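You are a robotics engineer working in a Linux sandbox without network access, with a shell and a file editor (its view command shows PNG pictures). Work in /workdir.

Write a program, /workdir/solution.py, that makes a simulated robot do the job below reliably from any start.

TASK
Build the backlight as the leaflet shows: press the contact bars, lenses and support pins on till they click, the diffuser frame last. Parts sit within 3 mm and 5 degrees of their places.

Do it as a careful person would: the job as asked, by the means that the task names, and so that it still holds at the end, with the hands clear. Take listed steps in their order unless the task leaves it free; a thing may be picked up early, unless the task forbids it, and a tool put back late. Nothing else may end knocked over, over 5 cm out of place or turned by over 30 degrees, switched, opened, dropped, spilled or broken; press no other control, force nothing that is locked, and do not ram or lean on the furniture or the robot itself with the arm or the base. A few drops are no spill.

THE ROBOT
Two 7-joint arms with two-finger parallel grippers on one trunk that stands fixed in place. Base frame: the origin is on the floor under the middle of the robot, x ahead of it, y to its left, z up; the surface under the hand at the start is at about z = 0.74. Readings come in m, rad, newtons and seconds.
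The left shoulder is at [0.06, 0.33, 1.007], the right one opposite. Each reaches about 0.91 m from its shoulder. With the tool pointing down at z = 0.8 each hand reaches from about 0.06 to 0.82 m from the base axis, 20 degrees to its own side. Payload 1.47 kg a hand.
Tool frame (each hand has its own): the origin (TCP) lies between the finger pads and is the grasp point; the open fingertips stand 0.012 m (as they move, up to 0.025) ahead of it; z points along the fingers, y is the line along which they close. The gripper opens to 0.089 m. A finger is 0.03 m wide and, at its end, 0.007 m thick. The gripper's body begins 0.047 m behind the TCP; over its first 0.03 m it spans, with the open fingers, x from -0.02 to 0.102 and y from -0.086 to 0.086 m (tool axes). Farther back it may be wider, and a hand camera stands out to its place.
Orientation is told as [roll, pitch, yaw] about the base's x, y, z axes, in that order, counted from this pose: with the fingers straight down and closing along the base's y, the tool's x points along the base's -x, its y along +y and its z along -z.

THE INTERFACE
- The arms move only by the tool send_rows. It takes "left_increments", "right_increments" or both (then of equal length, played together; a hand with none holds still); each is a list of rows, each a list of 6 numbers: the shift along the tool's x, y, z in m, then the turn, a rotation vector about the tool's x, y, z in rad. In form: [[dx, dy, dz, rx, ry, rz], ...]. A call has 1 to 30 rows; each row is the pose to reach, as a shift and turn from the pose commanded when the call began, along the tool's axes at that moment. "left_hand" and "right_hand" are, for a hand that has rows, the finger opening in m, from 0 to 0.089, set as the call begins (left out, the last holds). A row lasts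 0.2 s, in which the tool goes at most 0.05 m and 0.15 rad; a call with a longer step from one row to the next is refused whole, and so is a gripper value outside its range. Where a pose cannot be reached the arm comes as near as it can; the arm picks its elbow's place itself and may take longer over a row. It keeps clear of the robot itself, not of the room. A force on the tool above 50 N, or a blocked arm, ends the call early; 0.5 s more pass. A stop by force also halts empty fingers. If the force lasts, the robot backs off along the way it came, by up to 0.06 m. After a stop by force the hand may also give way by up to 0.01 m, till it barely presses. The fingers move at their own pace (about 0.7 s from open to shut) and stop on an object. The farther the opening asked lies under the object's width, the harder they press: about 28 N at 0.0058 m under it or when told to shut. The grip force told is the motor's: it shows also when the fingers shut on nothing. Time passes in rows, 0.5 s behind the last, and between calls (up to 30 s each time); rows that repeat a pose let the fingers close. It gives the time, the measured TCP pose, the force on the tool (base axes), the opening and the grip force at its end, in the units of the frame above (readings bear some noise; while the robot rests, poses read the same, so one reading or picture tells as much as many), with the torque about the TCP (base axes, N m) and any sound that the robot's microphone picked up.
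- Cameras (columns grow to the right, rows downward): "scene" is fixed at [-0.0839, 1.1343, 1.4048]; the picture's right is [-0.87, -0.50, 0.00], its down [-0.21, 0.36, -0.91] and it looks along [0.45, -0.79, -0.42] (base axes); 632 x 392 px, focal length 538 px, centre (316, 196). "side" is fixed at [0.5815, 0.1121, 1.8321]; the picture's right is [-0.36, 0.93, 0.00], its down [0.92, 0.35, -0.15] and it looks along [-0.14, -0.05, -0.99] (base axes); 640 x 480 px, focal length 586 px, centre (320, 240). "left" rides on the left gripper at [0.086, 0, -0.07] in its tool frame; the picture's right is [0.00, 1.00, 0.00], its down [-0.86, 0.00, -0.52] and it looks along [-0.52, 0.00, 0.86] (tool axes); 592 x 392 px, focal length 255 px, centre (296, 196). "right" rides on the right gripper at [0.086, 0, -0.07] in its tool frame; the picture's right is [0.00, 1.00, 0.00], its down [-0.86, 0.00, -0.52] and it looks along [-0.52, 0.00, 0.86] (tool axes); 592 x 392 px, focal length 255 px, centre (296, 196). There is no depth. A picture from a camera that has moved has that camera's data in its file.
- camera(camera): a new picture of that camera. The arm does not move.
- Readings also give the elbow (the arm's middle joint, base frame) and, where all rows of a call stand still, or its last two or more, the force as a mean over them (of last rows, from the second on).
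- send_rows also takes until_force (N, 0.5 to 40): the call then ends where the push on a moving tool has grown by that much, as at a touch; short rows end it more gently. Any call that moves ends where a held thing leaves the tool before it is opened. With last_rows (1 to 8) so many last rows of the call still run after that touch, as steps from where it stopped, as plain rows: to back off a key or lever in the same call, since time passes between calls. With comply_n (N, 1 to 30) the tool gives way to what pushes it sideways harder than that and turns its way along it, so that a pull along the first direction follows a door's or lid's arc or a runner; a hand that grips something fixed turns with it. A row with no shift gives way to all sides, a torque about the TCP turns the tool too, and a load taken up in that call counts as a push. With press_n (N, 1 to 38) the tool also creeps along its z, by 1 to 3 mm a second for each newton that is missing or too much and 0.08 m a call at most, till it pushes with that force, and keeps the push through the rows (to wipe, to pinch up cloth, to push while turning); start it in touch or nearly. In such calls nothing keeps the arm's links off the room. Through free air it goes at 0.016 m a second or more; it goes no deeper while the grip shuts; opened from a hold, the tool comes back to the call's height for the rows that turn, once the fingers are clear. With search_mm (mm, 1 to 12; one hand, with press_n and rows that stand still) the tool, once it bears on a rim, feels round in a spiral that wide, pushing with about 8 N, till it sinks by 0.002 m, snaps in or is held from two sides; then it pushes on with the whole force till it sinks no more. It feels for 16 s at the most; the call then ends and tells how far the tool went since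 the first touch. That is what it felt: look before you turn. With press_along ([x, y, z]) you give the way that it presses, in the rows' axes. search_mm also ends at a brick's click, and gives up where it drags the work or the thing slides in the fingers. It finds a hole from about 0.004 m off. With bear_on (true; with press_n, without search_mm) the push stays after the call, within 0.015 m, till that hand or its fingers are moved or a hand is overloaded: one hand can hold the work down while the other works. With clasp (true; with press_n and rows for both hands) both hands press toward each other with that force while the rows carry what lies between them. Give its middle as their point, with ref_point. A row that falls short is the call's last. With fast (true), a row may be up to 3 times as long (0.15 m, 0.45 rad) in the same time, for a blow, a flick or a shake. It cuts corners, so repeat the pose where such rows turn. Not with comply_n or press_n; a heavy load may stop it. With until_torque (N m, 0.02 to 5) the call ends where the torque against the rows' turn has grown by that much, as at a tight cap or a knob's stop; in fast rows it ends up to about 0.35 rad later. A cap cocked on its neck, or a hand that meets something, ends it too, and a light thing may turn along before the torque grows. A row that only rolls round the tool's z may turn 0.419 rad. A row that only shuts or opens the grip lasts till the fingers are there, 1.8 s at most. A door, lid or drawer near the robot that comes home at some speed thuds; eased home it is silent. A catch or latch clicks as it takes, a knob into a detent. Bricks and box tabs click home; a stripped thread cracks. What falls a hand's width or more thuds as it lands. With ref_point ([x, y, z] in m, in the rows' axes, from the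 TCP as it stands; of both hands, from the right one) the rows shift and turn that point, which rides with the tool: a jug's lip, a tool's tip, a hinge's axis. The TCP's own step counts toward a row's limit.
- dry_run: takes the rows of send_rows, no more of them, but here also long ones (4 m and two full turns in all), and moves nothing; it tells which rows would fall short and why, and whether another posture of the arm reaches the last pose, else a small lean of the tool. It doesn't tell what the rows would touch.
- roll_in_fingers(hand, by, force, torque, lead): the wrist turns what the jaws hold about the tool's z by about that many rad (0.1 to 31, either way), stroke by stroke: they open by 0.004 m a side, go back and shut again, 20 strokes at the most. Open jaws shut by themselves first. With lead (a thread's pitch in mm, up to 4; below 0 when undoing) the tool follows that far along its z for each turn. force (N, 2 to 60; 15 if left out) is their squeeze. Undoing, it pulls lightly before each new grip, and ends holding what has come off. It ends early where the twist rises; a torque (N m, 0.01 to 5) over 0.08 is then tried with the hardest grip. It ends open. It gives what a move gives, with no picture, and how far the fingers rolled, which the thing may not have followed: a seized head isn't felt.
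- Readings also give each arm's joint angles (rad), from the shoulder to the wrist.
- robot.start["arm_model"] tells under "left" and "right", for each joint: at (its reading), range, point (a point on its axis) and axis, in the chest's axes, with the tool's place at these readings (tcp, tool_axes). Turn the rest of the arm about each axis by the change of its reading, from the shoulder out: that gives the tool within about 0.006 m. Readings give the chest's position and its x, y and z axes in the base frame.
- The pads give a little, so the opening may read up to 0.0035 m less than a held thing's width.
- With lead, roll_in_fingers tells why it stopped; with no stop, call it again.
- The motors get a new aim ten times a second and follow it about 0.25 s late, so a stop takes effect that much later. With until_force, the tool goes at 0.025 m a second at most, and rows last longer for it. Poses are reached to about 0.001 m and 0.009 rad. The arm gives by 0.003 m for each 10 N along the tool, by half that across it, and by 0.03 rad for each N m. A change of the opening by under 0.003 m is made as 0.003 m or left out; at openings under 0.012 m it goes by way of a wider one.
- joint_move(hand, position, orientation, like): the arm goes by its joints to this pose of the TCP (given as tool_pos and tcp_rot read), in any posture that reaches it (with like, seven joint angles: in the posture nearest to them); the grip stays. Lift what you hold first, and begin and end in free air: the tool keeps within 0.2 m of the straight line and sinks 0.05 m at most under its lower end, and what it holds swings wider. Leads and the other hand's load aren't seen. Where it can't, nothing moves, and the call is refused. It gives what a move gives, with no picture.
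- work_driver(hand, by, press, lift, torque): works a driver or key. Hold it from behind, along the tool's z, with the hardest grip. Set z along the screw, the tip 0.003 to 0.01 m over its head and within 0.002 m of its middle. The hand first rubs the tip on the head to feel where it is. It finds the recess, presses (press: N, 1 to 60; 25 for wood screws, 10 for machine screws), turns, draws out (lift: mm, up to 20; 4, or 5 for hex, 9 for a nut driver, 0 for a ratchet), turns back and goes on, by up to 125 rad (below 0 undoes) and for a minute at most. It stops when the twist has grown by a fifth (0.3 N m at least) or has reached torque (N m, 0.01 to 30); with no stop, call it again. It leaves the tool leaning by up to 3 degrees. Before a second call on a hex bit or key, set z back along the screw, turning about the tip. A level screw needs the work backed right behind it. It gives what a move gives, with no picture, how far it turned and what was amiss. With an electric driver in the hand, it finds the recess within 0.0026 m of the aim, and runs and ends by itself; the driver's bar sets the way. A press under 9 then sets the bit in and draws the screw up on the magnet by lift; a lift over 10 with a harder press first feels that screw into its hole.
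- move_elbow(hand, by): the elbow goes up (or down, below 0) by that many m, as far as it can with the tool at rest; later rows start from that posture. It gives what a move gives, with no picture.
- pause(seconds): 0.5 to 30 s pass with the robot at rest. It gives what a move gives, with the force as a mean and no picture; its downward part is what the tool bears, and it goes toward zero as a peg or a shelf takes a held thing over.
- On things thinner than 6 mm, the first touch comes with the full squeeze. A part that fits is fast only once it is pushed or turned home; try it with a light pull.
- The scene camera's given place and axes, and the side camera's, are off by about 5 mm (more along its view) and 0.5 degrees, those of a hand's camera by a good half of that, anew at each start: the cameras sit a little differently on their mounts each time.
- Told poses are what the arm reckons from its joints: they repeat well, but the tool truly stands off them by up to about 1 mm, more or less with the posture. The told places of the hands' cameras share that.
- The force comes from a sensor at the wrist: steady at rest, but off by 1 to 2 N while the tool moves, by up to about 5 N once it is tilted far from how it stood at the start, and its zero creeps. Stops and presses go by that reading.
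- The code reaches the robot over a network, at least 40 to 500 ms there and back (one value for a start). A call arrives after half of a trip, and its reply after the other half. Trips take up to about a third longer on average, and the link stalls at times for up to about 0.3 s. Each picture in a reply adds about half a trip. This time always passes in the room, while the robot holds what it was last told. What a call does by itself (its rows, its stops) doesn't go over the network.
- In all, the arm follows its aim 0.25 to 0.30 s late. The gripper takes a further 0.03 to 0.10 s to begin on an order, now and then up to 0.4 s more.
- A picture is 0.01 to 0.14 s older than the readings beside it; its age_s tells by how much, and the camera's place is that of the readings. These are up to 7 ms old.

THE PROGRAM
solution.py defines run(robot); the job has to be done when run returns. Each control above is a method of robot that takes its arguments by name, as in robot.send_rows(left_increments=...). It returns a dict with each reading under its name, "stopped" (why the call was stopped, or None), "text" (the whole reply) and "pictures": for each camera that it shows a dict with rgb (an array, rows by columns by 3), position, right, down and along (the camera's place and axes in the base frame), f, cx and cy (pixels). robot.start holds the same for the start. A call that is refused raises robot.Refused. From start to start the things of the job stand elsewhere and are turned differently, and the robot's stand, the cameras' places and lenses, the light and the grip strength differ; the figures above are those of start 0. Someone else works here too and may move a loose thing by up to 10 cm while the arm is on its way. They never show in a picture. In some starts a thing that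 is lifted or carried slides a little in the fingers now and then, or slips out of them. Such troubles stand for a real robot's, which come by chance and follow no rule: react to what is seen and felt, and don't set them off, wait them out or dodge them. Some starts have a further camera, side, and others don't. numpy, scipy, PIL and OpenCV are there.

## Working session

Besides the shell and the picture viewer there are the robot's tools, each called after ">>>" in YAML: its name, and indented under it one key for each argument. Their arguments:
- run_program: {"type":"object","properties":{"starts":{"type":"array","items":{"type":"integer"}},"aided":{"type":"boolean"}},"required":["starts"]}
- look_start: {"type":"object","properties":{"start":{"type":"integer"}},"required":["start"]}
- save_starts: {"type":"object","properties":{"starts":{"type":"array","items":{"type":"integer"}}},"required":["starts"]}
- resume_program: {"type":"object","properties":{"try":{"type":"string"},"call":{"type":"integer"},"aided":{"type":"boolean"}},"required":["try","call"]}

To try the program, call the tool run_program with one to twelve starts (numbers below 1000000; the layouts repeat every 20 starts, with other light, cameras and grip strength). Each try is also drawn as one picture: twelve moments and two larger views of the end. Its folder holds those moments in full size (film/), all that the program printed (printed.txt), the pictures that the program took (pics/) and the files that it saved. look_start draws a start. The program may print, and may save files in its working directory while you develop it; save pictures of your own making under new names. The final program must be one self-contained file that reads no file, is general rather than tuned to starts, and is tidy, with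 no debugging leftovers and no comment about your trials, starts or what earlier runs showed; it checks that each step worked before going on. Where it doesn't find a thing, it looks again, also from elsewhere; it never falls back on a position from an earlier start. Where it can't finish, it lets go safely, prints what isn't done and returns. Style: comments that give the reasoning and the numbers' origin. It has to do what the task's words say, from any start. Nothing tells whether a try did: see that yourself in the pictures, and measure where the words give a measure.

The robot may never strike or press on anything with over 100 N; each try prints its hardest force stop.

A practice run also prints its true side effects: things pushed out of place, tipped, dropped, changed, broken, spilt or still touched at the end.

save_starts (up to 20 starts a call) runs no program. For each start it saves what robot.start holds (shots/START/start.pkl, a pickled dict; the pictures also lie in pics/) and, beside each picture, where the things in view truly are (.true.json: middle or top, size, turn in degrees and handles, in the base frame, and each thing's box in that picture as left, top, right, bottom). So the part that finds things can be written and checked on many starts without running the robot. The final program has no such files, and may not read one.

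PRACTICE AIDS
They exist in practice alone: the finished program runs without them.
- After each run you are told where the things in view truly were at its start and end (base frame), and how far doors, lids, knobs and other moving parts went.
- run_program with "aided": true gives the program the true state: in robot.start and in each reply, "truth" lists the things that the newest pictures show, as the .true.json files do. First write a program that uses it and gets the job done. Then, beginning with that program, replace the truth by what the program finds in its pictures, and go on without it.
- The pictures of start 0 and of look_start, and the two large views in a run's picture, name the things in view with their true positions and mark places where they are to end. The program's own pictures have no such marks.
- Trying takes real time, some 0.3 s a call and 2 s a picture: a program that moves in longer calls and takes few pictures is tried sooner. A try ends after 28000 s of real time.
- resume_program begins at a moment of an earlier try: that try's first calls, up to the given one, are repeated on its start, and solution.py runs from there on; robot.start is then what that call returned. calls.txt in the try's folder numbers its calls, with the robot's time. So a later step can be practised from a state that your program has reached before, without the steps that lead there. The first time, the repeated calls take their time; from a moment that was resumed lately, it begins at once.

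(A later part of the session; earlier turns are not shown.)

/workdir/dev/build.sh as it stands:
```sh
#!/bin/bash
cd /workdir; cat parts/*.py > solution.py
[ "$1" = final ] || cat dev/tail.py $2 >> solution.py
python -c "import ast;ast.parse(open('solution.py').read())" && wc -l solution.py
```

```bash
cd /workdir; sed -n 271,520p parts/70_job*; cat dev/tail.py
```

```text
        axes = attitude(heading(-toward))
        start = np.r_[lens.middle[:2], lens.bottom + 13.5 * MM + fingertip(0)] + 0.032 * toward
        if self.fly(arm, pose(start + 0.03 * UP, axes), 0):
            arm.move(pose(start, axes), step=0.012)
            arm.move(pose(start - 0.029 * toward + 2 * MM * UP, axes), step=0.012)
            arm.rise(HOVER)
        return -0.016 * toward

    def aim_at(self, arm, seat):
        """The tool pose that seats the held part, from one picture of both it and the pan. The
        frame hides the pan, which is why that was measured before the frame was picked up."""
        view, part = arm.look(), arm.load
        if part.shape is not FRAME and not self.scene.track_pan(view, [part.solid]):
            self.pan_lost = True
            raise Setback("the pan isn't where it was")
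        if self.scene.fit_held(part, view) > 0.35:
            arm.held.frame = inverse(arm.tool) @ part.frame
        part, target = arm.load, self.scene.placed(seat)
        level = turn(swing(part.axis, target.axis))
        if not part.shape.round:
            spin = heading(target.frame[:3, 1]) - heading(level @ part.frame[:3, 1])
            level = turn(((spin + np.pi / 2) % np.pi - np.pi / 2) * UP) @ level
        return pose(target.frame[:3, 3], level @ part.frame[:3, :3]) @ inverse(arm.held.frame)

    def touch_seat(self, arm, seat, nudge=(0, 0)):
        """Lowers the held part onto its seat till it is felt; gives how high it then is over it."""
        self.check_hold(arm)
        goal = shifted(self.aim_at(arm, seat), self.scene.at(*nudge) - self.scene.at(0, 0))
        perch = PERCH[seat.shape]
        arm.align(shifted(goal, (perch + 6 * MM) * UP), arm.held.frame[:3, 3])
        arm.lower(6 * MM, perch + 4 * MM)
        self.check_hold(arm)
        height = arm.tool[2, 3] - goal[2, 3]
        if height > perch + 4 * MM:
            self.scene.astray = True
            raise Setback(f"something lies on the {seat.shape.name}'s seat")
        return height

    def lay_on(self, arm, seat):
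        """Puts a strip on its posts, or the frame over the pan's rim."""
        for nudge in NUDGES:
            height = self.touch_seat(arm, seat, nudge)
            if height < 3.5 * MM:
                return
            arm.move(shifted(arm.aim, (SEAT_HOVER - height) * UP), step=0.01)
        raise Setback(f"the {seat.shape.name} doesn't go on")

    def press_on(self, arm, seat):
        """Presses a bar, lens or pin till it clicks. They take about 20 N; at 28 N they begin
        to slide in the fingers."""
        for _ in range(3):
            free, height = arm.force, self.touch_seat(arm, seat)
            perched = height > PERCH[seat.shape] - 1.5 * MM and seat.shape is not LENS
            if (not perched and arm.press(21)) or arm.press(12, search=4) or arm.press(28):
                return
            # No click was heard: a light pull tells whether it holds all the same.
            arm.move(shifted(arm.aim, 6 * MM * UP), step=MM)
            if free[2] - arm.force[2] > 2.5:
                arm.move(shifted(arm.aim, -4 * MM * UP), step=MM)
                return
            arm.rise(SEAT_HOVER - 6 * MM)
        raise Setback(f"the {seat.shape.name} doesn't go home")

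    def take_bearings(self, frame, seat):
        """Measures the pan from where the hand will hold the frame, so that the errors of arm
        and camera are the same for both."""
        for plan in itertools.islice(self.planner.transfers(frame, seat), 4):
            if self.fly(plan.arm, plan.arm.raised(plan.release, plan.release[2, 3] + 0.06), WIDE_OPEN):
                if self.scene.track_pan(plan.arm.look()):
                    return

    def press_frame(self, seat):
        """The frame clicks only under a push that all its catches share, so the shut fingers
        press on the middle of the diffuser."""
        scene, spot = self.scene, self.scene.placed(seat).frame[:3, 3] + (DIFFUSER_TOP * MM + fingertip(0)) * UP
        plans = [SimpleNamespace(arm=arm, tool=pose(spot + 0.025 * UP, attitude(yaw)))
                 for arm, yaw in itertools.product(self.arms, self.planner.yaws(12))]
        plan = self.visit(cheapest((self.planner.effort(plan.arm, plan.tool), plan) for plan in plans), opening=0)
        if plan is None:
            raise Setback("no hand reaches the diffuser's middle")
        arm = plan.arm
        arm.clicked = False
        arm.lower(0.017, 0.012)
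        if arm.press(25) or arm.press(34):
            self.clicked.append(seat)
        arm.rise(HOVER)

    def fill(self, seat):
        """One round of work on a seat: a part is put on it, or made ready for that."""
        scene = self.scene
        part = self.find(seat.shape)
        if part is None:
            raise GiveUp(f"no {seat.shape.name} is to be found")
        if part.shape is FRAME:
            self.take_bearings(part, seat)
        plan = self.choose(part, seat)
        if plan is None:
            part.trouble += 1
            # What seems to be in the way may have been sighted wrongly.
            places = np.array([part.middle, scene.placed(seat).middle])
            unsure = [other for other in scene.loose if not other.seen and Boxes([other.solid]).gaps(places).min() < 0.07]
            for other in unsure:
                self.inspect(other)
            if not unsure and part.shape is not FRAME:
                self.drag(part)
            raise Setback(f"no grip fits the {part.shape.name} where it lies")
        self.pick(plan)
        if plan.purpose != "seat":
            self.set_down(plan)
            return
        arm = plan.arm
        self.bring(arm, shifted(plan.release, SEAT_HOVER * UP), plan.way)
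        arm.clicked = False
        if seat.shape in (STRIP, FRAME):
            self.lay_on(arm, seat)
        else:
            self.press_on(arm, seat)
        scene.seated.append(seat)
        self.clicked += [seat] * arm.clicked
        self.let_go(arm)
        arm.rise(0.03)

    def check_seat(self, seat):
        """A part is home if it has clicked or, the frame apart, if it shows at its place. One that
        isn't home counts as loose again."""
        scene = self.scene
        if seat.shape is FRAME and seat not in self.clicked:
            self.press_frame(seat)
        if seat.shape is FRAME:
            home = seat in self.clicked
        else:
            home = seat in self.clicked or any(scene.shows_seated(seat, view) for view in self.views_of(scene.placed(seat)))
        if not home:
            scene.seated.remove(seat)
            scene.astray = True
            scene.remember(scene.placed(seat))
            raise Setback(f"the {seat.shape.name} isn't home")
        self.done.append(seat)
        scene.astray = False

    def put_back(self, arm):
        """Sets the held part down where it came from, or failing that, right where it is."""
        try:
            arm.rise(0.02)
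            self.bring(arm, shifted(arm.origin, SEAT_HOVER * UP))
        except Setback as setback:
            print(f"Setback: {setback}.")
        arm.lower(0.012, arm.load.bottom - self.scene.floor(arm.load.middle[None])[0], force=2)
        self.scene.remember(self.let_go(arm))

    def retrieve(self, shape, way):
        """Looks for a part that has fallen near these places: it mustn't stay in the pan unnoticed."""
        scene, known = self.scene, list(self.scene.loose)
        scene.astray, scene.hunches = True, []
        for place in way:
            scene.doubt(place)

        def near(things):
            return [thing for thing in things
                    if thing not in known and np.linalg.norm((way - thing.middle)[:, :2], axis=1).min() < 0.15]

        for turn_number in range(14):
            things = near(scene.candidates(shape)) or near(scene.leads(shape))
            # A strong hunch is worth a close look at once, a weak one when the rest has been seen.
            unsure = not things or things[0].score < FOUND + 0.1
            if unsure and (turn_number < 2 or (scene.worth > 1).sum() > 30) and self.look_over(way.mean(0)):
                continue
            part = self.inspect(things[0]) if things else None
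            if part and part.shape is shape:
                part.fresh = True
            if not things or (part and part.shape is shape):
                return

    def recover(self):
        """After a setback: a part that is still held is put back, and one that is lost is
        looked for. The arm stops late, so that may lie anywhere along the way it came."""
        for arm in self.arms:
            if arm.held and arm.opening < arm.width - 3 * MM:
                shape, way = arm.held.shape, np.linspace(carry(arm.origin, arm.held.middle), arm.load.middle, 5)
                arm.held = None
                arm.rise(0.03)
                self.retrieve(shape, way)
            elif arm.held:
                self.put_back(arm)
        if self.pan_lost:
            for arm in self.arms:
                self.park(arm)
            self.survey()
            self.pan_lost, self.scene.loose = False, []
            self.scene.begin_search()

    def work_on(self, seat):
        self.recover()
        if seat not in self.scene.seated:
            self.fill(seat)
        if seat in self.scene.seated:
            self.check_seat(seat)

    def build(self):
        """Works through the leaflet. A part that has to be turned over takes three rounds, and
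        setbacks take more."""
        self.get_ready()
        for seat in SEATS:
            for _ in range(12):
                try:
                    self.work_on(seat)
                except Setback as setback:
                    print(f"Setback: {setback}.")
                if seat in self.done:
                    break
            else:
                raise GiveUp(f"the {seat.shape.name} can't be fitted")

    def finish(self):
        """Sets down what is still held, takes the hands away and tells how things stand."""
        for arm in self.arms if self.scene.pan else ():
            try:
                if arm.held:
                    self.put_back(arm)
                self.park(arm)
            except Setback as setback:
                print(f"Setback: {setback}.")
        missing = Counter(seat.shape.name for seat in SEATS if seat not in self.done)
        print("Not fitted: " + ", ".join(f"{count} x {name}" for name, count in missing.items()) + "."
              if missing else "The backlight is built.")


class GiveUp(Exception):
    """The job can't be finished."""


def run(robot):
    job = Job(robot)
    try:
        job.build()
    except (GiveUp, Setback) as reason:
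        print(f"Stopping: {reason}.")
    finally:
        job.finish()


# ================= dev tail
import pickle as _pk, time as _time, traceback as _tb, json as _json
_run = run
_T = {'truth': None, 'pic': 0, 'call': 0, 't': 0}
def _r(a, k=1): return np.round(np.asarray(a) * 1000, k).tolist()
def _desc(T): return f"{T.shape.name.split()[-1]} {_r(T.middle)} t{np.degrees(T.tilt):.0f} h{np.degrees(heading(T.axis if T.shape.round and 0.1<T.tilt<3 else T.frame[:3,0])):.1f}"
def _true(T):
    if not _T['truth']: return ''
    key = {STRIP: 'strip', BAR: 'bar', LENS: 'lens', PIN: 'pin', FRAME: 'frame', PAN: 'pan'}[T.shape]
    ts = [t for t in _T['truth'] if t['name'].endswith(('lens', 'pin') if T.shape.round else key)]
    if not ts: return ' TRUE none'
    c = carry(T.frame, {STRIP: 2, BAR: 5.5, LENS: 4.5, PIN: 8.75, FRAME: 11, PAN: 14}[T.shape] * MM * UP)
    t = min(ts, key=lambda t: np.linalg.norm(t['centre'] - c))
    return f" TRUE {t['name'].split()[-1]} err{_r(c - t['centre'])} t{t['tilt']} y{t['yaw']}"
import builtins as _b
_L = []; _SAID = []
def _log(*a): _L.append(f"[{_T['call']} p{_T['pic']} {_T['t']:.0f}s] " + ' '.join(map(str, a)))
def print(*a):
    _log(*a)
    if a[0] != 'shows': _b.print(_L[-1][:110] if 'Traceback' not in _L[-1] else _L[-1][-500:])
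class _Rec:
    def __init__(s, robot):
        s.r, s.start, s.Refused, s.log = robot, robot.start, robot.Refused, []
        s.keep('start', {}, robot.start)
    def keep(s, name, args, rep):
        d = {k: v for k, v in rep.items() if k != 'pictures' and (k != 'truth' or name in ('camera', 'start'))}
        d['text'] = '\n'.join(t for t in d['text'].split('\n') if not t.startswith(('left_', 'right_', 'chest', 'truth')))
        d['pictures'] = {c: dict(p, rgb=_T['pic']) for c, p in rep.get('pictures', {}).items() if name == 'camera'}
        s.log.append((name, args, d))
    def __getattr__(s, name):
        def call(**args):
            try: rep = getattr(s.r, name)(**args)
            except s.Refused as e:
                s.log.append((name, args, str(e))); _log('REFUSED', name, e); raise
            s.keep(name, args, rep); _T['call'] += 1; _T['t'] = rep.get('t', _T['t'])
            if name == 'camera': _T['pic'] += 1; _T['truth'] = rep.get('truth')
            x = ' | '.join(t for t in rep['text'].split('\n') if t and not t.startswith(('t:', 'left_', 'right_', 'chest', 'left joints', 'right joints', 'truth', 'head pan')))
            if name != 'camera' and x and 'every row is in reach' not in x:
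                h = 'left' if 'left_increments' in args or args.get('hand') == 'left' else 'right'
                if 'until_force' in args and rep['stopped'] and '|' not in x: x = 'touch'
                _log('   ', name, {k: v for k, v in args.items() if k in ('press_n', 'search_mm')} or '', x[:130 if name == 'dry_run' else 230], _r(rep.get(h + '_tool_pos', 0)), rep.get(h + '_force'))
            return rep
        return call
def _wrap(cls, name, after=None, before=None):
    f = getattr(cls, name)
    def g(*a, **k):
        if before: before(*a, **k)
        t0 = _time.process_time(); r = f(*a, **k); _T[name] = _T.get(name, 0) + _time.process_time() - t0
        if after: after(r, *a, **k)
        return r
    setattr(cls, name, g)
def _tw(F, k=1): return np.round(np.r_[F[:3, 3] * 1000, np.degrees(Rotation.from_matrix(F[:3, :3]).as_rotvec())], k).tolist()
def _yl(F): return f"{_r(F[:3,3],0)} yaw{np.degrees(heading(F[:3,1]))-90:.0f} lean{np.degrees(np.arcsin(F[2,0])):.0f}"
_wrap(Job, 'calibrate', lambda r, j, arm, *a: _log('calib', arm.name, _tw(inverse(CAMERA) @ arm.mount, 2), 'pan', _tw(j.scene.pan.frame), _true(j.scene.pan)))
_wrap(Job, 'get_ready', lambda r, j: _log('leaflet', _tw(inverse(j.scene.pan.frame) @ j.scene.leaflet.frame), j.scene.leaflet.shape is LEAFLET))
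_wrap(Scene, 'confirm', lambda r, s, t, v: _log('confirm', _desc(t), '->', r and f'{_desc(r)} s{r.score:.2f}', _true(r or t)))
_wrap(Scene, 'refit', lambda r, s, p, v: _log('  refit', r, _desc(p), _true(p)))
_wrap(Scene, 'fit_held', lambda r, s, p, v: _log('  held', f's{r:.2f}', _tw(inverse(v.tool) @ p.frame), _true(p), 'pan', _tw(s.pan.frame)))
_wrap(Scene, 'take_in')
_wrap(Scene, 'shows_seated', lambda r, *a: _log('  shows', r))
_wrap(Job, 'look_over', lambda r, j, *a: _log('look_over', r, ' '.join(f"{t.shape.name.split()[-1]}{_r(t.middle[:2],0)}".replace('.0','').replace(' ','') for t in j.scene.loose if t not in _SAID and not _SAID.append(t))))
_wrap(Job, 'choose', lambda p, j, part, seat: _log('  plan', p and f"{p.arm.name} {p.purpose} {np.round(p.style[1:], 1).tolist()} open{p.opening*1000:.0f} grip {_yl(p.grip)} release {_yl(p.release)}"))
_wrap(Job, 'pick', lambda r, j, p: _log('  picked', _tw(p.arm.held.frame), 'w', p.arm.opening))
_wrap(Arm, 'lower', None, lambda a, *x, **k: a.held and _log('  lower from', _tw(a.load.frame)[:3]))
_wrap(Job, 'check_seat', lambda r, j, seat: _log('SEATED', _desc(j.scene.placed(seat)), _true(j.scene.placed(seat))))
def run(robot):
    rec = _Rec(robot)
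    try: _run(rec)
    except Exception: print(_tb.format_exc())
    finally:
        _log('cpu', {k: round(v) for k, v in _T.items() if isinstance(v, float)}, round(_time.process_time()))
        if type(robot).__name__ != 'Replay': open('rec.pkl', 'wb').write(__import__('zlib').compress(_pk.dumps(rec.log))); open('log.txt', 'w').write('\n'.join(_L) + '\n')
```

```bash
cd /workdir; dev/build.sh dev; rm -rf /tmp/parts_024; cp -r parts /tmp/parts_024
```

```text
2484 solution.py
```

>>> run_program:
  starts: [105,117,115,119,124,126,128,138]
  aided: true

```text
start 105: the program ran to its end; ended at 1164 s after 645 calls; force stops 1, the hardest at 50 N; side effects: none; picture: runs/024_start105/film.png
truly, at the start (base frame, m): led strip middle [0.306, -0.145, 0.761], turned -90.0 degrees; led strip middle [0.354, -0.145, 0.761], turned -90.0 degrees; led lens middle [0.473, -0.345, 0.754], turned -90.0 degrees; led lens middle [0.473, -0.4, 0.754], turned -90.0 degrees; led lens middle [0.303, -0.382, 0.754], turned -163.0 degrees; led lens middle [0.43, -0.322, 0.754], turned -108.0 degrees; led lens middle [0.528, -0.455, 0.754], turned -90.0 degrees; support pin middle [0.403, -0.36, 0.759], turned -90.0 degrees; contact bar middle [0.33, 0.175, 0.755], turned -90.0 degrees; support pin middle [0.563, -0.388, 0.757], turned -124.0 degrees; contact bar middle [0.33, 0.105, 0.755], turned -90.0 degrees; diffuser frame middle [0.483, 0.143, 0.761], turned -90.0 degrees; backlight work board middle [0.428, -0.125, 0.766], turned -90.0 degrees; backlight pan middle [0.473, -0.145, 0.764], turned -90.0 degrees; backlight leaflet middle [0.726, -0.155, 0.873], turned -94.0 degrees
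truly, at the end (base frame, m): led strip middle [0.439, -0.146, 0.762], turned -90.0 degrees; led strip middle [0.505, -0.146, 0.762], turned -90.0 degrees; led lens middle [0.505, -0.098, 0.766], turned -72.0 degrees; led lens middle [0.439, -0.146, 0.766], turned -60.0 degrees; led lens middle [0.505, -0.194, 0.766], turned -134.0 degrees; led lens middle [0.505, -0.146, 0.766], turned -93.0 degrees; led lens middle [0.439, -0.098, 0.766], turned -60.0 degrees; support pin middle [0.472, -0.17, 0.769], turned -102.0 degrees; contact bar middle [0.472, -0.229, 0.767], turned -90.0 degrees; support pin middle [0.472, -0.122, 0.769], turned 71.0 degrees; contact bar middle [0.472, -0.063, 0.767], turned -90.0 degrees; diffuser frame middle [0.472, -0.146, 0.781], turned -90.0 degrees; backlight pan middle [0.472, -0.146, 0.764], turned -90.0 degrees; backlight work board middle [0.428, -0.125, 0.766], turned -90.0 degrees
[163 p30 304s] Setback: the right arm was stopped in row 4 (right hand): the held thing left the tool; the com
[428 p69 795s] Setback: the support pin doesn't go home.
[453 p72 841s] Setback: the right arm was stopped in row 11 (right hand): the held thing left the tool; the co
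[567 p89 1031s] Setback: the right arm was stopped in row 12 (right hand): the held thing left the tool; the c
[645 p101 1164s] The backlight is built.

start 117: the program ran to its end; ended at 1332 s after 762 calls; force stops 1, the hardest at 50 N; side effects: none; picture: runs/024_start117/film.png
truly, at the start (base frame, m): led strip middle [0.306, -0.095, 0.761], turned -90.0 degrees; led strip middle [0.354, -0.095, 0.761], turned -90.0 degrees; led lens middle [0.473, -0.295, 0.754], turned -90.0 degrees; led lens middle [0.473, -0.35, 0.754], turned -90.0 degrees; led lens middle [0.571, -0.481, 0.749], turned -157.0 degrees; led lens middle [0.574, -0.214, 0.754], turned 141.0 degrees; led lens middle [0.55, -0.341, 0.754], turned -115.0 degrees; led lens middle [0.528, -0.405, 0.754], turned -90.0 degrees; support pin middle [0.403, -0.31, 0.759], turned -90.0 degrees; contact bar middle [0.33, 0.225, 0.755], turned -90.0 degrees; support pin middle [0.325, -0.336, 0.757], turned -117.0 degrees; contact bar middle [0.33, 0.155, 0.755], turned -90.0 degrees; diffuser frame middle [0.483, 0.193, 0.761], turned -90.0 degrees; backlight work board middle [0.428, -0.075, 0.766], turned -90.0 degrees; backlight pan middle [0.473, -0.095, 0.764], turned -90.0 degrees
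truly, at the end (base frame, m): led strip middle [0.439, -0.094, 0.762], turned -90.0 degrees; led strip middle [0.505, -0.094, 0.762], turned -90.0 degrees; led lens middle [0.505, -0.094, 0.766], turned -75.0 degrees; led lens middle [0.439, -0.094, 0.767], turned -49.0 degrees; led lens middle [0.415, -0.152, 0.758], turned 63.0 degrees; led lens middle [0.505, -0.046, 0.766], turned -174.0 degrees; led lens middle [0.439, -0.046, 0.766], turned -55.0 degrees; led lens middle [0.505, -0.142, 0.766], turned -60.0 degrees; support pin middle [0.472, -0.118, 0.769], turned -69.0 degrees; contact bar middle [0.472, -0.178, 0.767], turned -90.0 degrees; support pin middle [0.472, -0.07, 0.769], turned 62.0 degrees; contact bar middle [0.472, -0.011, 0.767], turned -90.0 degrees; diffuser frame middle [0.472, -0.094, 0.781], turned -90.0 degrees; backlight pan middle [0.472, -0.094, 0.764], turned -90.0 degrees; backlight work board middle [0.428, -0.075, 0.766], turned -90.0 degrees
[206 p37 366s] Setback: the right arm was stopped in row 4 (right hand): the held thing left the tool; the com
[373 p62 671s] Setback: no grip fits the lens where it lies.
[420 p64 734s] Setback: no grip fits the lens where it lies.
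[551 p78 996s] Setback: the support pin doesn't go home.
[718 p107 1255s] Setback: the diffuser frame doesn't go on.
[762 p113 1332s] The backlight is built.

start 115: the program ran to its end; ended at 1214 s after 654 calls; force stops 0; side effects: none; picture: runs/024_start115/film.png
truly, at the start (base frame, m): led strip middle [0.256, -0.045, 0.761], turned -90.0 degrees; led strip middle [0.304, -0.045, 0.761], turned -90.0 degrees; led lens middle [0.423, -0.245, 0.754], turned -90.0 degrees; led lens middle [0.423, -0.3, 0.754], turned -90.0 degrees; led lens middle [0.291, -0.345, 0.754], turned 10.0 degrees; led lens middle [0.558, -0.166, 0.744], turned 73.0 degrees; led lens middle [0.519, -0.384, 0.754], turned 91.0 degrees; led lens middle [0.478, -0.355, 0.754], turned -90.0 degrees; support pin middle [0.353, -0.26, 0.759], turned -90.0 degrees; contact bar middle [0.28, 0.275, 0.755], turned -90.0 degrees; support pin middle [0.517, -0.299, 0.757], turned 93.0 degrees; contact bar middle [0.28, 0.205, 0.755], turned -90.0 degrees; diffuser frame middle [0.433, 0.243, 0.761], turned -90.0 degrees; backlight pan middle [0.423, -0.045, 0.764], turned -90.0 degrees; backlight work board middle [0.378, -0.025, 0.766], turned -90.0 degrees; backlight leaflet middle [0.684, 0.052, 0.873], turned -89.0 degrees
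truly, at the end (base frame, m): led strip middle [0.389, -0.044, 0.762], turned -90.0 degrees; led strip middle [0.455, -0.044, 0.762], turned -90.0 degrees; led lens middle [0.455, 0.004, 0.766], turned -60.0 degrees; led lens middle [0.455, -0.044, 0.766], turned -60.0 degrees; led lens middle [0.389, 0.004, 0.766], turned 93.0 degrees; led lens middle [0.389, -0.092, 0.766], turned 133.0 degrees; led lens middle [0.389, -0.044, 0.766], turned 124.0 degrees; led lens middle [0.455, -0.092, 0.766], turned -60.0 degrees; support pin middle [0.422, -0.02, 0.769], turned -90.0 degrees; contact bar middle [0.422, -0.127, 0.767], turned -90.0 degrees; support pin middle [0.422, -0.068, 0.769], turned -74.0 degrees; contact bar middle [0.422, 0.039, 0.767], turned -90.0 degrees; diffuser frame middle [0.422, -0.044, 0.781], turned -90.0 degrees
[257 p44 515s] Setback: the right arm was stopped in row 10 (right hand): the held thing left the tool; the co
[606 p99 1128s] Setback: the diffuser frame isn't home.
[654 p107 1214s] The backlight is built.

start 119: the program ran to its end; ended at 820 s after 494 calls; force stops 0; side effects: none; picture: runs/024_start119/film.png
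truly, at the start (base frame, m): led strip middle [0.256, 0.005, 0.761], turned -90.0 degrees; led strip middle [0.304, 0.005, 0.761], turned -90.0 degrees; led lens middle [0.423, -0.195, 0.754], turned -90.0 degrees; led lens middle [0.423, -0.25, 0.754], turned -90.0 degrees; led lens middle [0.516, -0.341, 0.754], turned -3.0 degrees; led lens middle [0.301, -0.176, 0.754], turned -100.0 degrees; led lens middle [0.505, -0.228, 0.754], turned 125.0 degrees; led lens middle [0.478, -0.305, 0.754], turned -90.0 degrees; support pin middle [0.353, -0.21, 0.759], turned -90.0 degrees; contact bar middle [0.288, 0.397, 0.755], turned 97.0 degrees; contact bar middle [0.28, 0.255, 0.755], turned -90.0 degrees; diffuser frame middle [0.433, 0.293, 0.761], turned -90.0 degrees; backlight pan middle [0.423, 0.005, 0.764], turned -90.0 degrees; backlight work board middle [0.378, 0.025, 0.766], turned -90.0 degrees; backlight leaflet middle [0.69, -0.024, 0.873], turned -89.0 degrees
truly, at the end (base frame, m): led strip middle [0.389, 0.004, 0.762], turned -90.0 degrees; led strip middle [0.455, 0.004, 0.762], turned -90.0 degrees; led lens middle [0.389, 0.052, 0.766], turned -60.0 degrees; led lens middle [0.389, 0.004, 0.766], turned -60.0 degrees; led lens middle [0.389, -0.044, 0.766], turned -92.0 degrees; led lens middle [0.455, 0.004, 0.766], turned -86.0 degrees; led lens middle [0.455, 0.052, 0.766], turned 170.0 degrees; led lens middle [0.455, -0.044, 0.766], turned -60.0 degrees; support pin middle [0.422, 0.029, 0.769], turned -90.0 degrees; contact bar middle [0.422, -0.078, 0.767], turned 90.0 degrees; contact bar middle [0.422, 0.088, 0.767], turned -90.0 degrees; diffuser frame middle [0.422, 0.005, 0.781], turned -90.0 degrees
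[494 p76 820s] The backlight is built.

start 124: the program ran to its end; ended at 956 s after 482 calls; force stops 0; side effects: none; picture: runs/024_start124/film.png
truly, at the start (base frame, m): led strip middle [0.306, -0.045, 0.761], turned -90.0 degrees; led strip middle [0.354, -0.045, 0.761], turned -90.0 degrees; led lens middle [0.473, -0.245, 0.754], turned -90.0 degrees; led lens middle [0.473, -0.3, 0.754], turned -90.0 degrees; led lens middle [0.569, -0.413, 0.754], turned -175.0 degrees; led lens middle [0.479, -0.193, 0.754], turned -107.0 degrees; led lens middle [0.561, -0.304, 0.754], turned -84.0 degrees; led lens middle [0.528, -0.355, 0.754], turned -90.0 degrees; support pin middle [0.403, -0.26, 0.759], turned -90.0 degrees; contact bar middle [0.33, 0.275, 0.755], turned -90.0 degrees; support pin middle [0.28, -0.282, 0.757], turned -176.0 degrees; contact bar middle [0.33, 0.205, 0.755], turned -90.0 degrees; diffuser frame middle [0.483, 0.243, 0.761], turned -90.0 degrees; backlight work board middle [0.428, -0.025, 0.766], turned -90.0 degrees; backlight pan middle [0.473, -0.045, 0.764], turned -90.0 degrees; backlight leaflet middle [0.741, 0.048, 0.873], turned -81.0 degrees
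truly, at the end (base frame, m): led strip middle [0.439, -0.046, 0.762], turned -90.0 degrees; led strip middle [0.505, -0.045, 0.762], turned -90.0 degrees; led lens middle [0.505, -0.093, 0.766], turned -75.0 degrees; led lens middle [0.505, 0.003, 0.766], turned -59.0 degrees; led lens middle [0.439, -0.046, 0.766], turned -159.0 degrees; led lens middle [0.439, -0.094, 0.766], turned -173.0 degrees; led lens middle [0.439, 0.002, 0.766], turned -60.0 degrees; support pin middle [0.472, -0.021, 0.769], turned -90.0 degrees; contact bar middle [0.472, -0.128, 0.767], turned -90.0 degrees; support pin middle [0.472, -0.069, 0.769], turned -68.0 degrees; contact bar middle [0.472, 0.038, 0.767], turned -90.0 degrees; diffuser frame middle [0.472, -0.045, 0.781], turned -90.0 degrees
[482 p73 956s] The backlight is built.

start 126: the program ran to its end; ended at 695 s after 260 calls; force stops 0; side effects: none; picture: runs/024_start126/film.png
truly, at the start (base frame, m): led strip middle [0.456, -0.145, 0.761], turned -90.0 degrees; led strip middle [0.504, -0.145, 0.761], turned -90.0 degrees; led lens middle [0.623, -0.345, 0.754], turned -90.0 degrees; led lens middle [0.623, -0.4, 0.754], turned -90.0 degrees; led lens middle [0.751, -0.525, 0.744], turned -76.0 degrees; led lens middle [0.65, -0.308, 0.754], turned 144.0 degrees; led lens middle [0.752, -0.461, 0.744], turned -32.0 degrees; led lens middle [0.678, -0.455, 0.754], turned -90.0 degrees; support pin middle [0.553, -0.36, 0.759], turned -90.0 degrees; contact bar middle [0.48, 0.175, 0.755], turned -90.0 degrees; support pin middle [0.709, -0.44, 0.757], turned -161.0 degrees; contact bar middle [0.48, 0.105, 0.755], turned -90.0 degrees; diffuser frame middle [0.633, 0.143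, 0.761], turned -90.0 degrees; backlight pan middle [0.623, -0.145, 0.764], turned -90.0 degrees; backlight work board middle [0.578, -0.125, 0.766], turned -90.0 degrees; backlight leaflet middle [0.869, -0.109, 0.873], turned -94.0 degrees
truly, at the end (base frame, m): led strip middle [0.656, -0.144, 0.762], turned -90.0 degrees; led strip middle [0.634, -0.145, 0.758], turned -90.0 degrees; led lens middle [0.623, -0.345, 0.754], turned -90.0 degrees; led lens middle [0.623, -0.4, 0.754], turned -90.0 degrees; led lens middle [0.751, -0.525, 0.744], turned -76.0 degrees; led lens middle [0.752, -0.461, 0.744], turned -32.0 degrees; led lens middle [0.678, -0.455, 0.754], turned -90.0 degrees; support pin middle [0.553, -0.36, 0.759], turned -90.0 degrees; contact bar middle [0.48, 0.175, 0.755], turned -90.0 degrees; contact bar middle [0.48, 0.105, 0.755], turned -90.0 degrees; diffuser frame middle [0.633, 0.143, 0.761], turned -90.0 degrees
[76 p16 160s] Setback: the LED strip has slipped out.
[257 p62 679s] Stopping: no LED strip is to be found.
[260 p62 695s] Not fitted: 1 x LED strip, 2 x contact bar, 6 x lens, 2 x support pin, 1 x diffuser frame.

start 128: the program ran to its end; ended at 869 s after 494 calls; force stops 0; side effects: none; picture: runs/024_start128/film.png
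truly, at the start (base frame, m): led strip middle [0.456, -0.095, 0.761], turned -90.0 degrees; led strip middle [0.504, -0.095, 0.761], turned -90.0 degrees; led lens middle [0.623, -0.295, 0.754], turned -90.0 degrees; led lens middle [0.623, -0.35, 0.754], turned -90.0 degrees; led lens middle [0.475, -0.35, 0.754], turned 108.0 degrees; led lens middle [0.757, -0.184, 0.744], turned -26.0 degrees; led lens middle [0.678, -0.35, 0.754], turned -90.0 degrees; led lens middle [0.678, -0.405, 0.754], turned -90.0 degrees; support pin middle [0.553, -0.31, 0.759], turned -90.0 degrees; contact bar middle [0.48, 0.225, 0.755], turned -90.0 degrees; support pin middle [0.466, -0.41, 0.757], turned -158.0 degrees; contact bar middle [0.483, 0.124, 0.755], turned 99.0 degrees; diffuser frame middle [0.633, 0.193, 0.761], turned -90.0 degrees; backlight work board middle [0.578, -0.075, 0.766], turned -90.0 degrees; backlight pan middle [0.623, -0.095, 0.764], turned -90.0 degrees
truly, at the end (base frame, m): led strip middle [0.589, -0.094, 0.762], turned -90.0 degrees; led strip middle [0.655, -0.094, 0.762], turned -90.0 degrees; led lens middle [0.589, -0.094, 0.766], turned -98.0 degrees; led lens middle [0.655, -0.094, 0.766], turned -60.0 degrees; led lens middle [0.589, -0.046, 0.766], turned 138.0 degrees; led lens middle [0.589, -0.142, 0.766], turned -100.0 degrees; led lens middle [0.655, -0.046, 0.766], turned -60.0 degrees; led lens middle [0.655, -0.142, 0.766], turned -60.0 degrees; support pin middle [0.622, -0.07, 0.769], turned -91.0 degrees; contact bar middle [0.622, -0.177, 0.767], turned -90.0 degrees; support pin middle [0.622, -0.118, 0.769], turned 159.0 degrees; contact bar middle [0.622, -0.011, 0.767], turned 90.0 degrees; diffuser frame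 middle [0.622, -0.094, 0.781], turned -90.0 degrees
[136 p26 238s] Setback: the right arm was stopped in row 17 (right hand): the held thing left the tool; the co
[494 p82 869s] The backlight is built.

start 138: the program ran to its end; ended at 971 s after 539 calls; force stops 0; side effects: none; picture: runs/024_start138/film.png
truly, at the start (base frame, m): led strip middle [0.456, 0.055, 0.761], turned -90.0 degrees; led strip middle [0.504, 0.055, 0.761], turned -90.0 degrees; led lens middle [0.623, -0.145, 0.754], turned -90.0 degrees; led lens middle [0.623, -0.2, 0.754], turned -90.0 degrees; led lens middle [0.716, -0.251, 0.754], turned 92.0 degrees; led lens middle [0.452, -0.107, 0.754], turned -22.0 degrees; led lens middle [0.678, -0.255, 0.754], turned -90.0 degrees; support pin middle [0.553, -0.16, 0.759], turned -90.0 degrees; contact bar middle [0.48, 0.375, 0.755], turned -90.0 degrees; support pin middle [0.436, -0.193, 0.757], turned 133.0 degrees; contact bar middle [0.48, 0.305, 0.755], turned -90.0 degrees; diffuser frame middle [0.633, 0.343, 0.761], turned -90.0 degrees; backlight work board middle [0.578, 0.075, 0.766], turned -90.0 degrees; backlight pan middle [0.623, 0.055, 0.764], turned -90.0 degrees
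truly, at the end (base frame, m): led strip middle [0.589, 0.055, 0.762], turned -90.0 degrees; led strip middle [0.655, 0.055, 0.762], turned -90.0 degrees; led lens middle [0.655, 0.055, 0.766], turned -75.0 degrees; led lens middle [0.655, 0.103, 0.766], turned 1.0 degrees; led lens middle [0.589, 0.055, 0.766], turned 107.0 degrees; led lens middle [0.589, 0.103, 0.766], turned -8.0 degrees; led lens middle [0.655, 0.007, 0.766], turned -60.0 degrees; support pin middle [0.622, 0.079, 0.769], turned -91.0 degrees; contact bar middle [0.622, -0.028, 0.767], turned -90.0 degrees; support pin middle [0.622, 0.031, 0.769], turned -81.0 degrees; contact bar middle [0.622, 0.138, 0.767], turned -91.0 degrees; diffuser frame middle [0.622, 0.055, 0.781], turned -90.0 degrees
[136 p26 259s] Setback: the left arm was stopped in row 6 (left hand): the held thing left the tool; the comma
[476 p75 863s] Setback: something lies on the diffuser frame's seat.
[539 p83 971s] The backlight is built.
```

```bash
cd /workdir; awk -F'[][ ]' '$2>=195 && $2<=470' runs/024_start117/log.txt | grep -v "touch\b\|lower from" | cut -c1-210 | head -90
```

```text
[197 p36 354s]   plan right seat [0, 0] open27 grip [473.0, -295.0, 776.0] yaw-270 lean0 release [505.0, -93.0, 788.0] yaw-240 lean0
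[198 p37 354s]   refit True lens [473.1, -294.4, 754.7] t0 h0.0  TRUE lens err[0.1, 0.6, 0.7] t0 y-90.0
[205 p37 364s]   picked [0.2, -0.0, 26.2, 127.4, -127.1, 0.0] w 0.018
[206 p37 366s]     send_rows  stopped in row 4 (right hand): the held thing left the tool; the commanded pose is now the measured one [539.5, -253.9, 816.7] [0.3, -0.1, 0.3]
[206 p37 366s] Setback: the right arm was stopped in row 4 (right hand): the held thing left the tool; the commanded pose is now the measured one.
[211 p38 372s] look_over True pin[403,-308] frame[481,184] lens[474,-353] lens[552,-344] lens[528,-405] pin[328,-334] lens[501,-277]
[218 p40 383s] confirm lens [501.4, -277.0, 753.8] t0 h0.0 -> lens [501.6, -277.9, 754.4] t0 h0.0 s0.71  TRUE lens err[-0.4, 0.1, 0.4] t0 y-90.0
[226 p42 401s] confirm lens [501.6, -277.9, 754.4] t0 h0.0 -> lens [501.8, -277.9, 754.6] t0 h0.0 s0.67  TRUE lens err[-0.2, 0.1, 0.6] t0 y-90.0
[230 p42 412s]   plan right seat [0, 0] open27 grip [502.0, -278.0, 776.0] yaw-90 lean0 release [505.0, -93.0, 788.0] yaw-75 lean0
[231 p43 412s]   refit True lens [501.7, -277.9, 754.5] t0 h0.0  TRUE lens err[-0.3, 0.1, 0.5] t0 y-90.0
[236 p43 421s]   picked [0.4, -0.0, 26.3, 127.1, 127.4, 0.0] w 0.018
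[238 p44 424s]   held s0.42 [0.6, 0.4, 26.3, 127.1, 127.4, -0.0]  TRUE lens err[-0.2, 0.7, 0.2] t1 y-75.0 pan [471.5, -94.1, 749.3, 0.0, 0.0, 0.2]
[245 p44 434s]     send_rows {'press_n': 21} heard: snap [505.2, -93.9, 788.2] [-0.7, -0.2, 19.9]
[249 p44 440s] SEATED lens [504.5, -94.0, 765.8] t0 h0.2  TRUE lens err[-0.5, -1.0, -19.2] t1 y-75.0
[257 p46 452s] confirm lens [528.4, -404.7, 754.1] t0 h0.0 -> lens [528.2, -404.4, 754.5] t0 h0.0 s0.75  TRUE lens err[0.2, 0.6, 0.5] t0 y-90.0
[261 p46 460s]   plan right seat [0, 0] open27 grip [528.0, -404.0, 776.0] yaw-90 lean0 release [505.0, -142.0, 788.0] yaw-60 lean0
[262 p47 460s]   refit True lens [528.3, -404.8, 754.4] t0 h0.0  TRUE lens err[0.3, 0.2, 0.4] t0 y-90.0
[271 p47 472s]   picked [-0.1, -0.0, 25.7, 127.1, 127.5, 0.0] w 0.018
[273 p48 476s]   held s0.55 [0.5, -0.4, 25.6, 127.1, 127.5, -0.0]  TRUE lens err[-1.3, 0.7, 0.1] t0 y-60.0 pan [471.3, -93.9, 749.3, 0.0, 0.0, 0.1]
[276 p48 482s]     send_rows {'press_n': 21} heard: snap [505.6, -141.9, 787.7] [-2.1, -1.5, 21.3]
[280 p48 489s] SEATED lens [504.4, -141.8, 765.8] t0 h0.1  TRUE lens err[-0.6, 1.2, -20.2] t0 y-60.0
[288 p50 500s] confirm lens [551.7, -343.7, 755.1] t0 h0.0 -> lens [549.8, -340.5, 754.6] t0 h0.0 s0.67  TRUE lens err[-0.2, 0.5, 0.6] t0 y-115.0
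[292 p50 509s]   plan right seat [0, 0] open27 grip [550.0, -341.0, 776.0] yaw-180 lean0 release [438.0, -46.0, 788.0] yaw-120 lean0
[293 p51 509s]   refit True lens [550.3, -340.2, 754.6] t0 h0.0  TRUE lens err[0.3, 0.8, 0.6] t0 y-115.0
[298 p51 518s]   picked [0.1, 0.0, 26.7, 180.0, 0.2, 0.0] w 0.018
[301 p52 524s]   held s0.55 [-2.4, 0.1, 29.3, -180.0, -0.2, -0.0]  TRUE lens err[-0.8, -2.1, -3.1] t0 y-55.0 pan [471.8, -93.7, 749.5, 0.0, 0.0, 0.1]
[307 p52 534s]     send_rows {'press_n': 21} heard: snap [439.5, -44.7, 788.0] [-1.1, -0.9, 18.9]
[311 p52 540s] SEATED lens [438.7, -45.8, 766.0] t0 h0.1  TRUE lens err[0.7, 0.2, -20.0] t0 y-55.0
[319 p54 550s] confirm lens [474.0, -352.8, 755.1] t0 h0.0 -> lens [473.1, -349.5, 754.4] t0 h0.0 s0.71  TRUE lens err[0.1, 0.5, 0.4] t0 y-90.0
[323 p54 562s]   plan right seat [0, 0] open27 grip [473.0, -349.0, 776.0] yaw-270 lean0 release [439.0, -94.0, 788.0] yaw-240 lean0
[324 p55 562s]   refit True lens [473.3, -349.2, 754.4] t0 h0.0  TRUE lens err[0.3, 0.8, 0.4] t0 y-90.0
[329 p55 571s]   picked [-0.2, 0.0, 25.5, 127.4, -127.1, 0.0] w 0.018
[331 p56 575s]   held s0.77 [-2.0, -0.0, 28.0, 127.4, -127.1, 0.0]  TRUE lens err[-1.7, 2.3, -2.2] t0 y-60.0 pan [471.9, -93.9, 749.4, 0.0, 0.0, 0.2]
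[338 p56 605s]     send_rows {'press_n': 28} heard: snap [441.0, -95.8, 787.4] [-1.5, -1.0, 27.3]
[342 p56 611s] SEATED lens [438.9, -94.0, 765.9] t0 h0.2  TRUE lens err[-1.1, -0.0, -20.1] t0 y-60.0
[350 p58 621s] confirm pin [402.9, -308.0, 755.3] t0 h0.0 -> pin [403.2, -309.4, 754.5] t0 h0.0 s0.76  TRUE pin err[0.2, 0.6, -0.3] t0 y-90.0
[358 p60 639s] confirm pin [327.9, -333.8, 756.6] t90 h58.5 -> pin [328.5, -332.9, 756.9] t90 h-120.3 s0.72  TRUE pin err[0.3, 0.4, -0.1] t90 y-29.0
[366 p62 655s] confirm pin [570.5, -482.9, 743.9] t0 h0.0 -> lens [570.6, -480.0, 748.7] t54 h-80.1 s0.69  TRUE lens err[-0.4, 0.0, -0.3] t54 y-158.0
[366 p62 655s]   plan None
[373 p62 671s] Setback: no grip fits the lens where it lies.
[381 p64 681s] confirm lens [557.4, -493.8, 748.7] t54 h-80.1 -> lens [561.8, -485.9, 748.9] t90 h-92.1 s0.66  TRUE lens err[-0.2, 0.1, -0.1] t90 y-180.0
[385 p64 691s]     dry_run  right hand would fall short: row 24, 25, 26, 27, 28, 29, 30 (row 24: joint 7 at its end (1 is at the shoulder); short by 0.004 m a 0 None
[389 p64 695s]     dry_run  right hand would fall short: row 24, 25, 26, 27, 28, 29, 30 (row 24: joint 7 at its end (1 is at the shoulder); short by 0.003 m a 0 None
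[393 p64 698s]     dry_run  right hand would fall short: row 24, 25, 26, 27, 28, 29, 30 (row 24: joint 7 at its end (1 is at the shoulder); short by 0.003 m a 0 None
[397 p64 702s]     dry_run  right hand would fall short: row 22, 23, 24, 25, 26, 27, 28, 29, 30 (row 22: joint 7 at its end (1 is at the shoulder); short by 0 0 None
[401 p64 706s]     dry_run  right hand would fall short: row 22, 23, 24, 25, 26 (row 22: joint 7 at its end (1 is at the shoulder); short by 0.003 m and 0.611 0 None
[405 p64 710s]     dry_run  right hand would fall short: row 24, 25, 26, 27, 28, 29, 30 (row 24: joint 7 at its end (1 is at the shoulder); short by 0.004 m a 0 None
[409 p64 714s]     dry_run  right hand would fall short: row 24, 25, 26, 27, 28, 29, 30 (row 24: joint 7 at its end (1 is at the shoulder); short by 0.004 m a 0 None
[413 p64 718s]     dry_run  right hand would fall short: row 24, 25, 26, 27, 28, 29, 30 (row 24: joint 7 at its end (1 is at the shoulder); short by 0.003 m a 0 None
[413 p64 718s]   plan None
[420 p64 734s] Setback: no grip fits the lens where it lies.
[428 p66 744s] confirm lens [547.9, -500.0, 748.9] t90 h-92.1 -> lens [558.6, -502.0, 744.0] t180 h180.0 s0.90  TRUE lens err[-0.4, -0.0, -0.0] t180 y67.0
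[432 p66 756s]   plan right prop [-7.5, -6.0] open27 grip [561.0, -511.0, 767.0] yaw-255 lean-6 release [317.0, -189.0, 775.0] yaw-90 lean65
[433 p67 756s]   refit True lens [558.9, -502.1, 744.1] t180 h180.0  TRUE lens err[-0.1, -0.1, 0.1] t180 y67.0
[441 p67 767s]   picked [-7.4, 0.0, 19.4, 5.5, 4.2, 105.1] w 0.018
[465 p69 806s] confirm lens [317.0, -186.3, 759.2] t109 h90.1 -> lens [314.8, -186.6, 754.7] t0 h0.0 s0.57  TRUE lens err[-0.2, 0.4, 0.7] t0 y113.0
[469 p69 816s]   plan right seat [0, 0] open27 grip [315.0, -187.0, 776.0] yaw-270 lean0 release [439.0, -142.0, 788.0] yaw-270 lean0
[470 p70 816s]   refit True lens [314.8, -186.7, 754.7] t0 h0.0  TRUE lens err[-0.2, 0.3, 0.7] t0 y113.0
```

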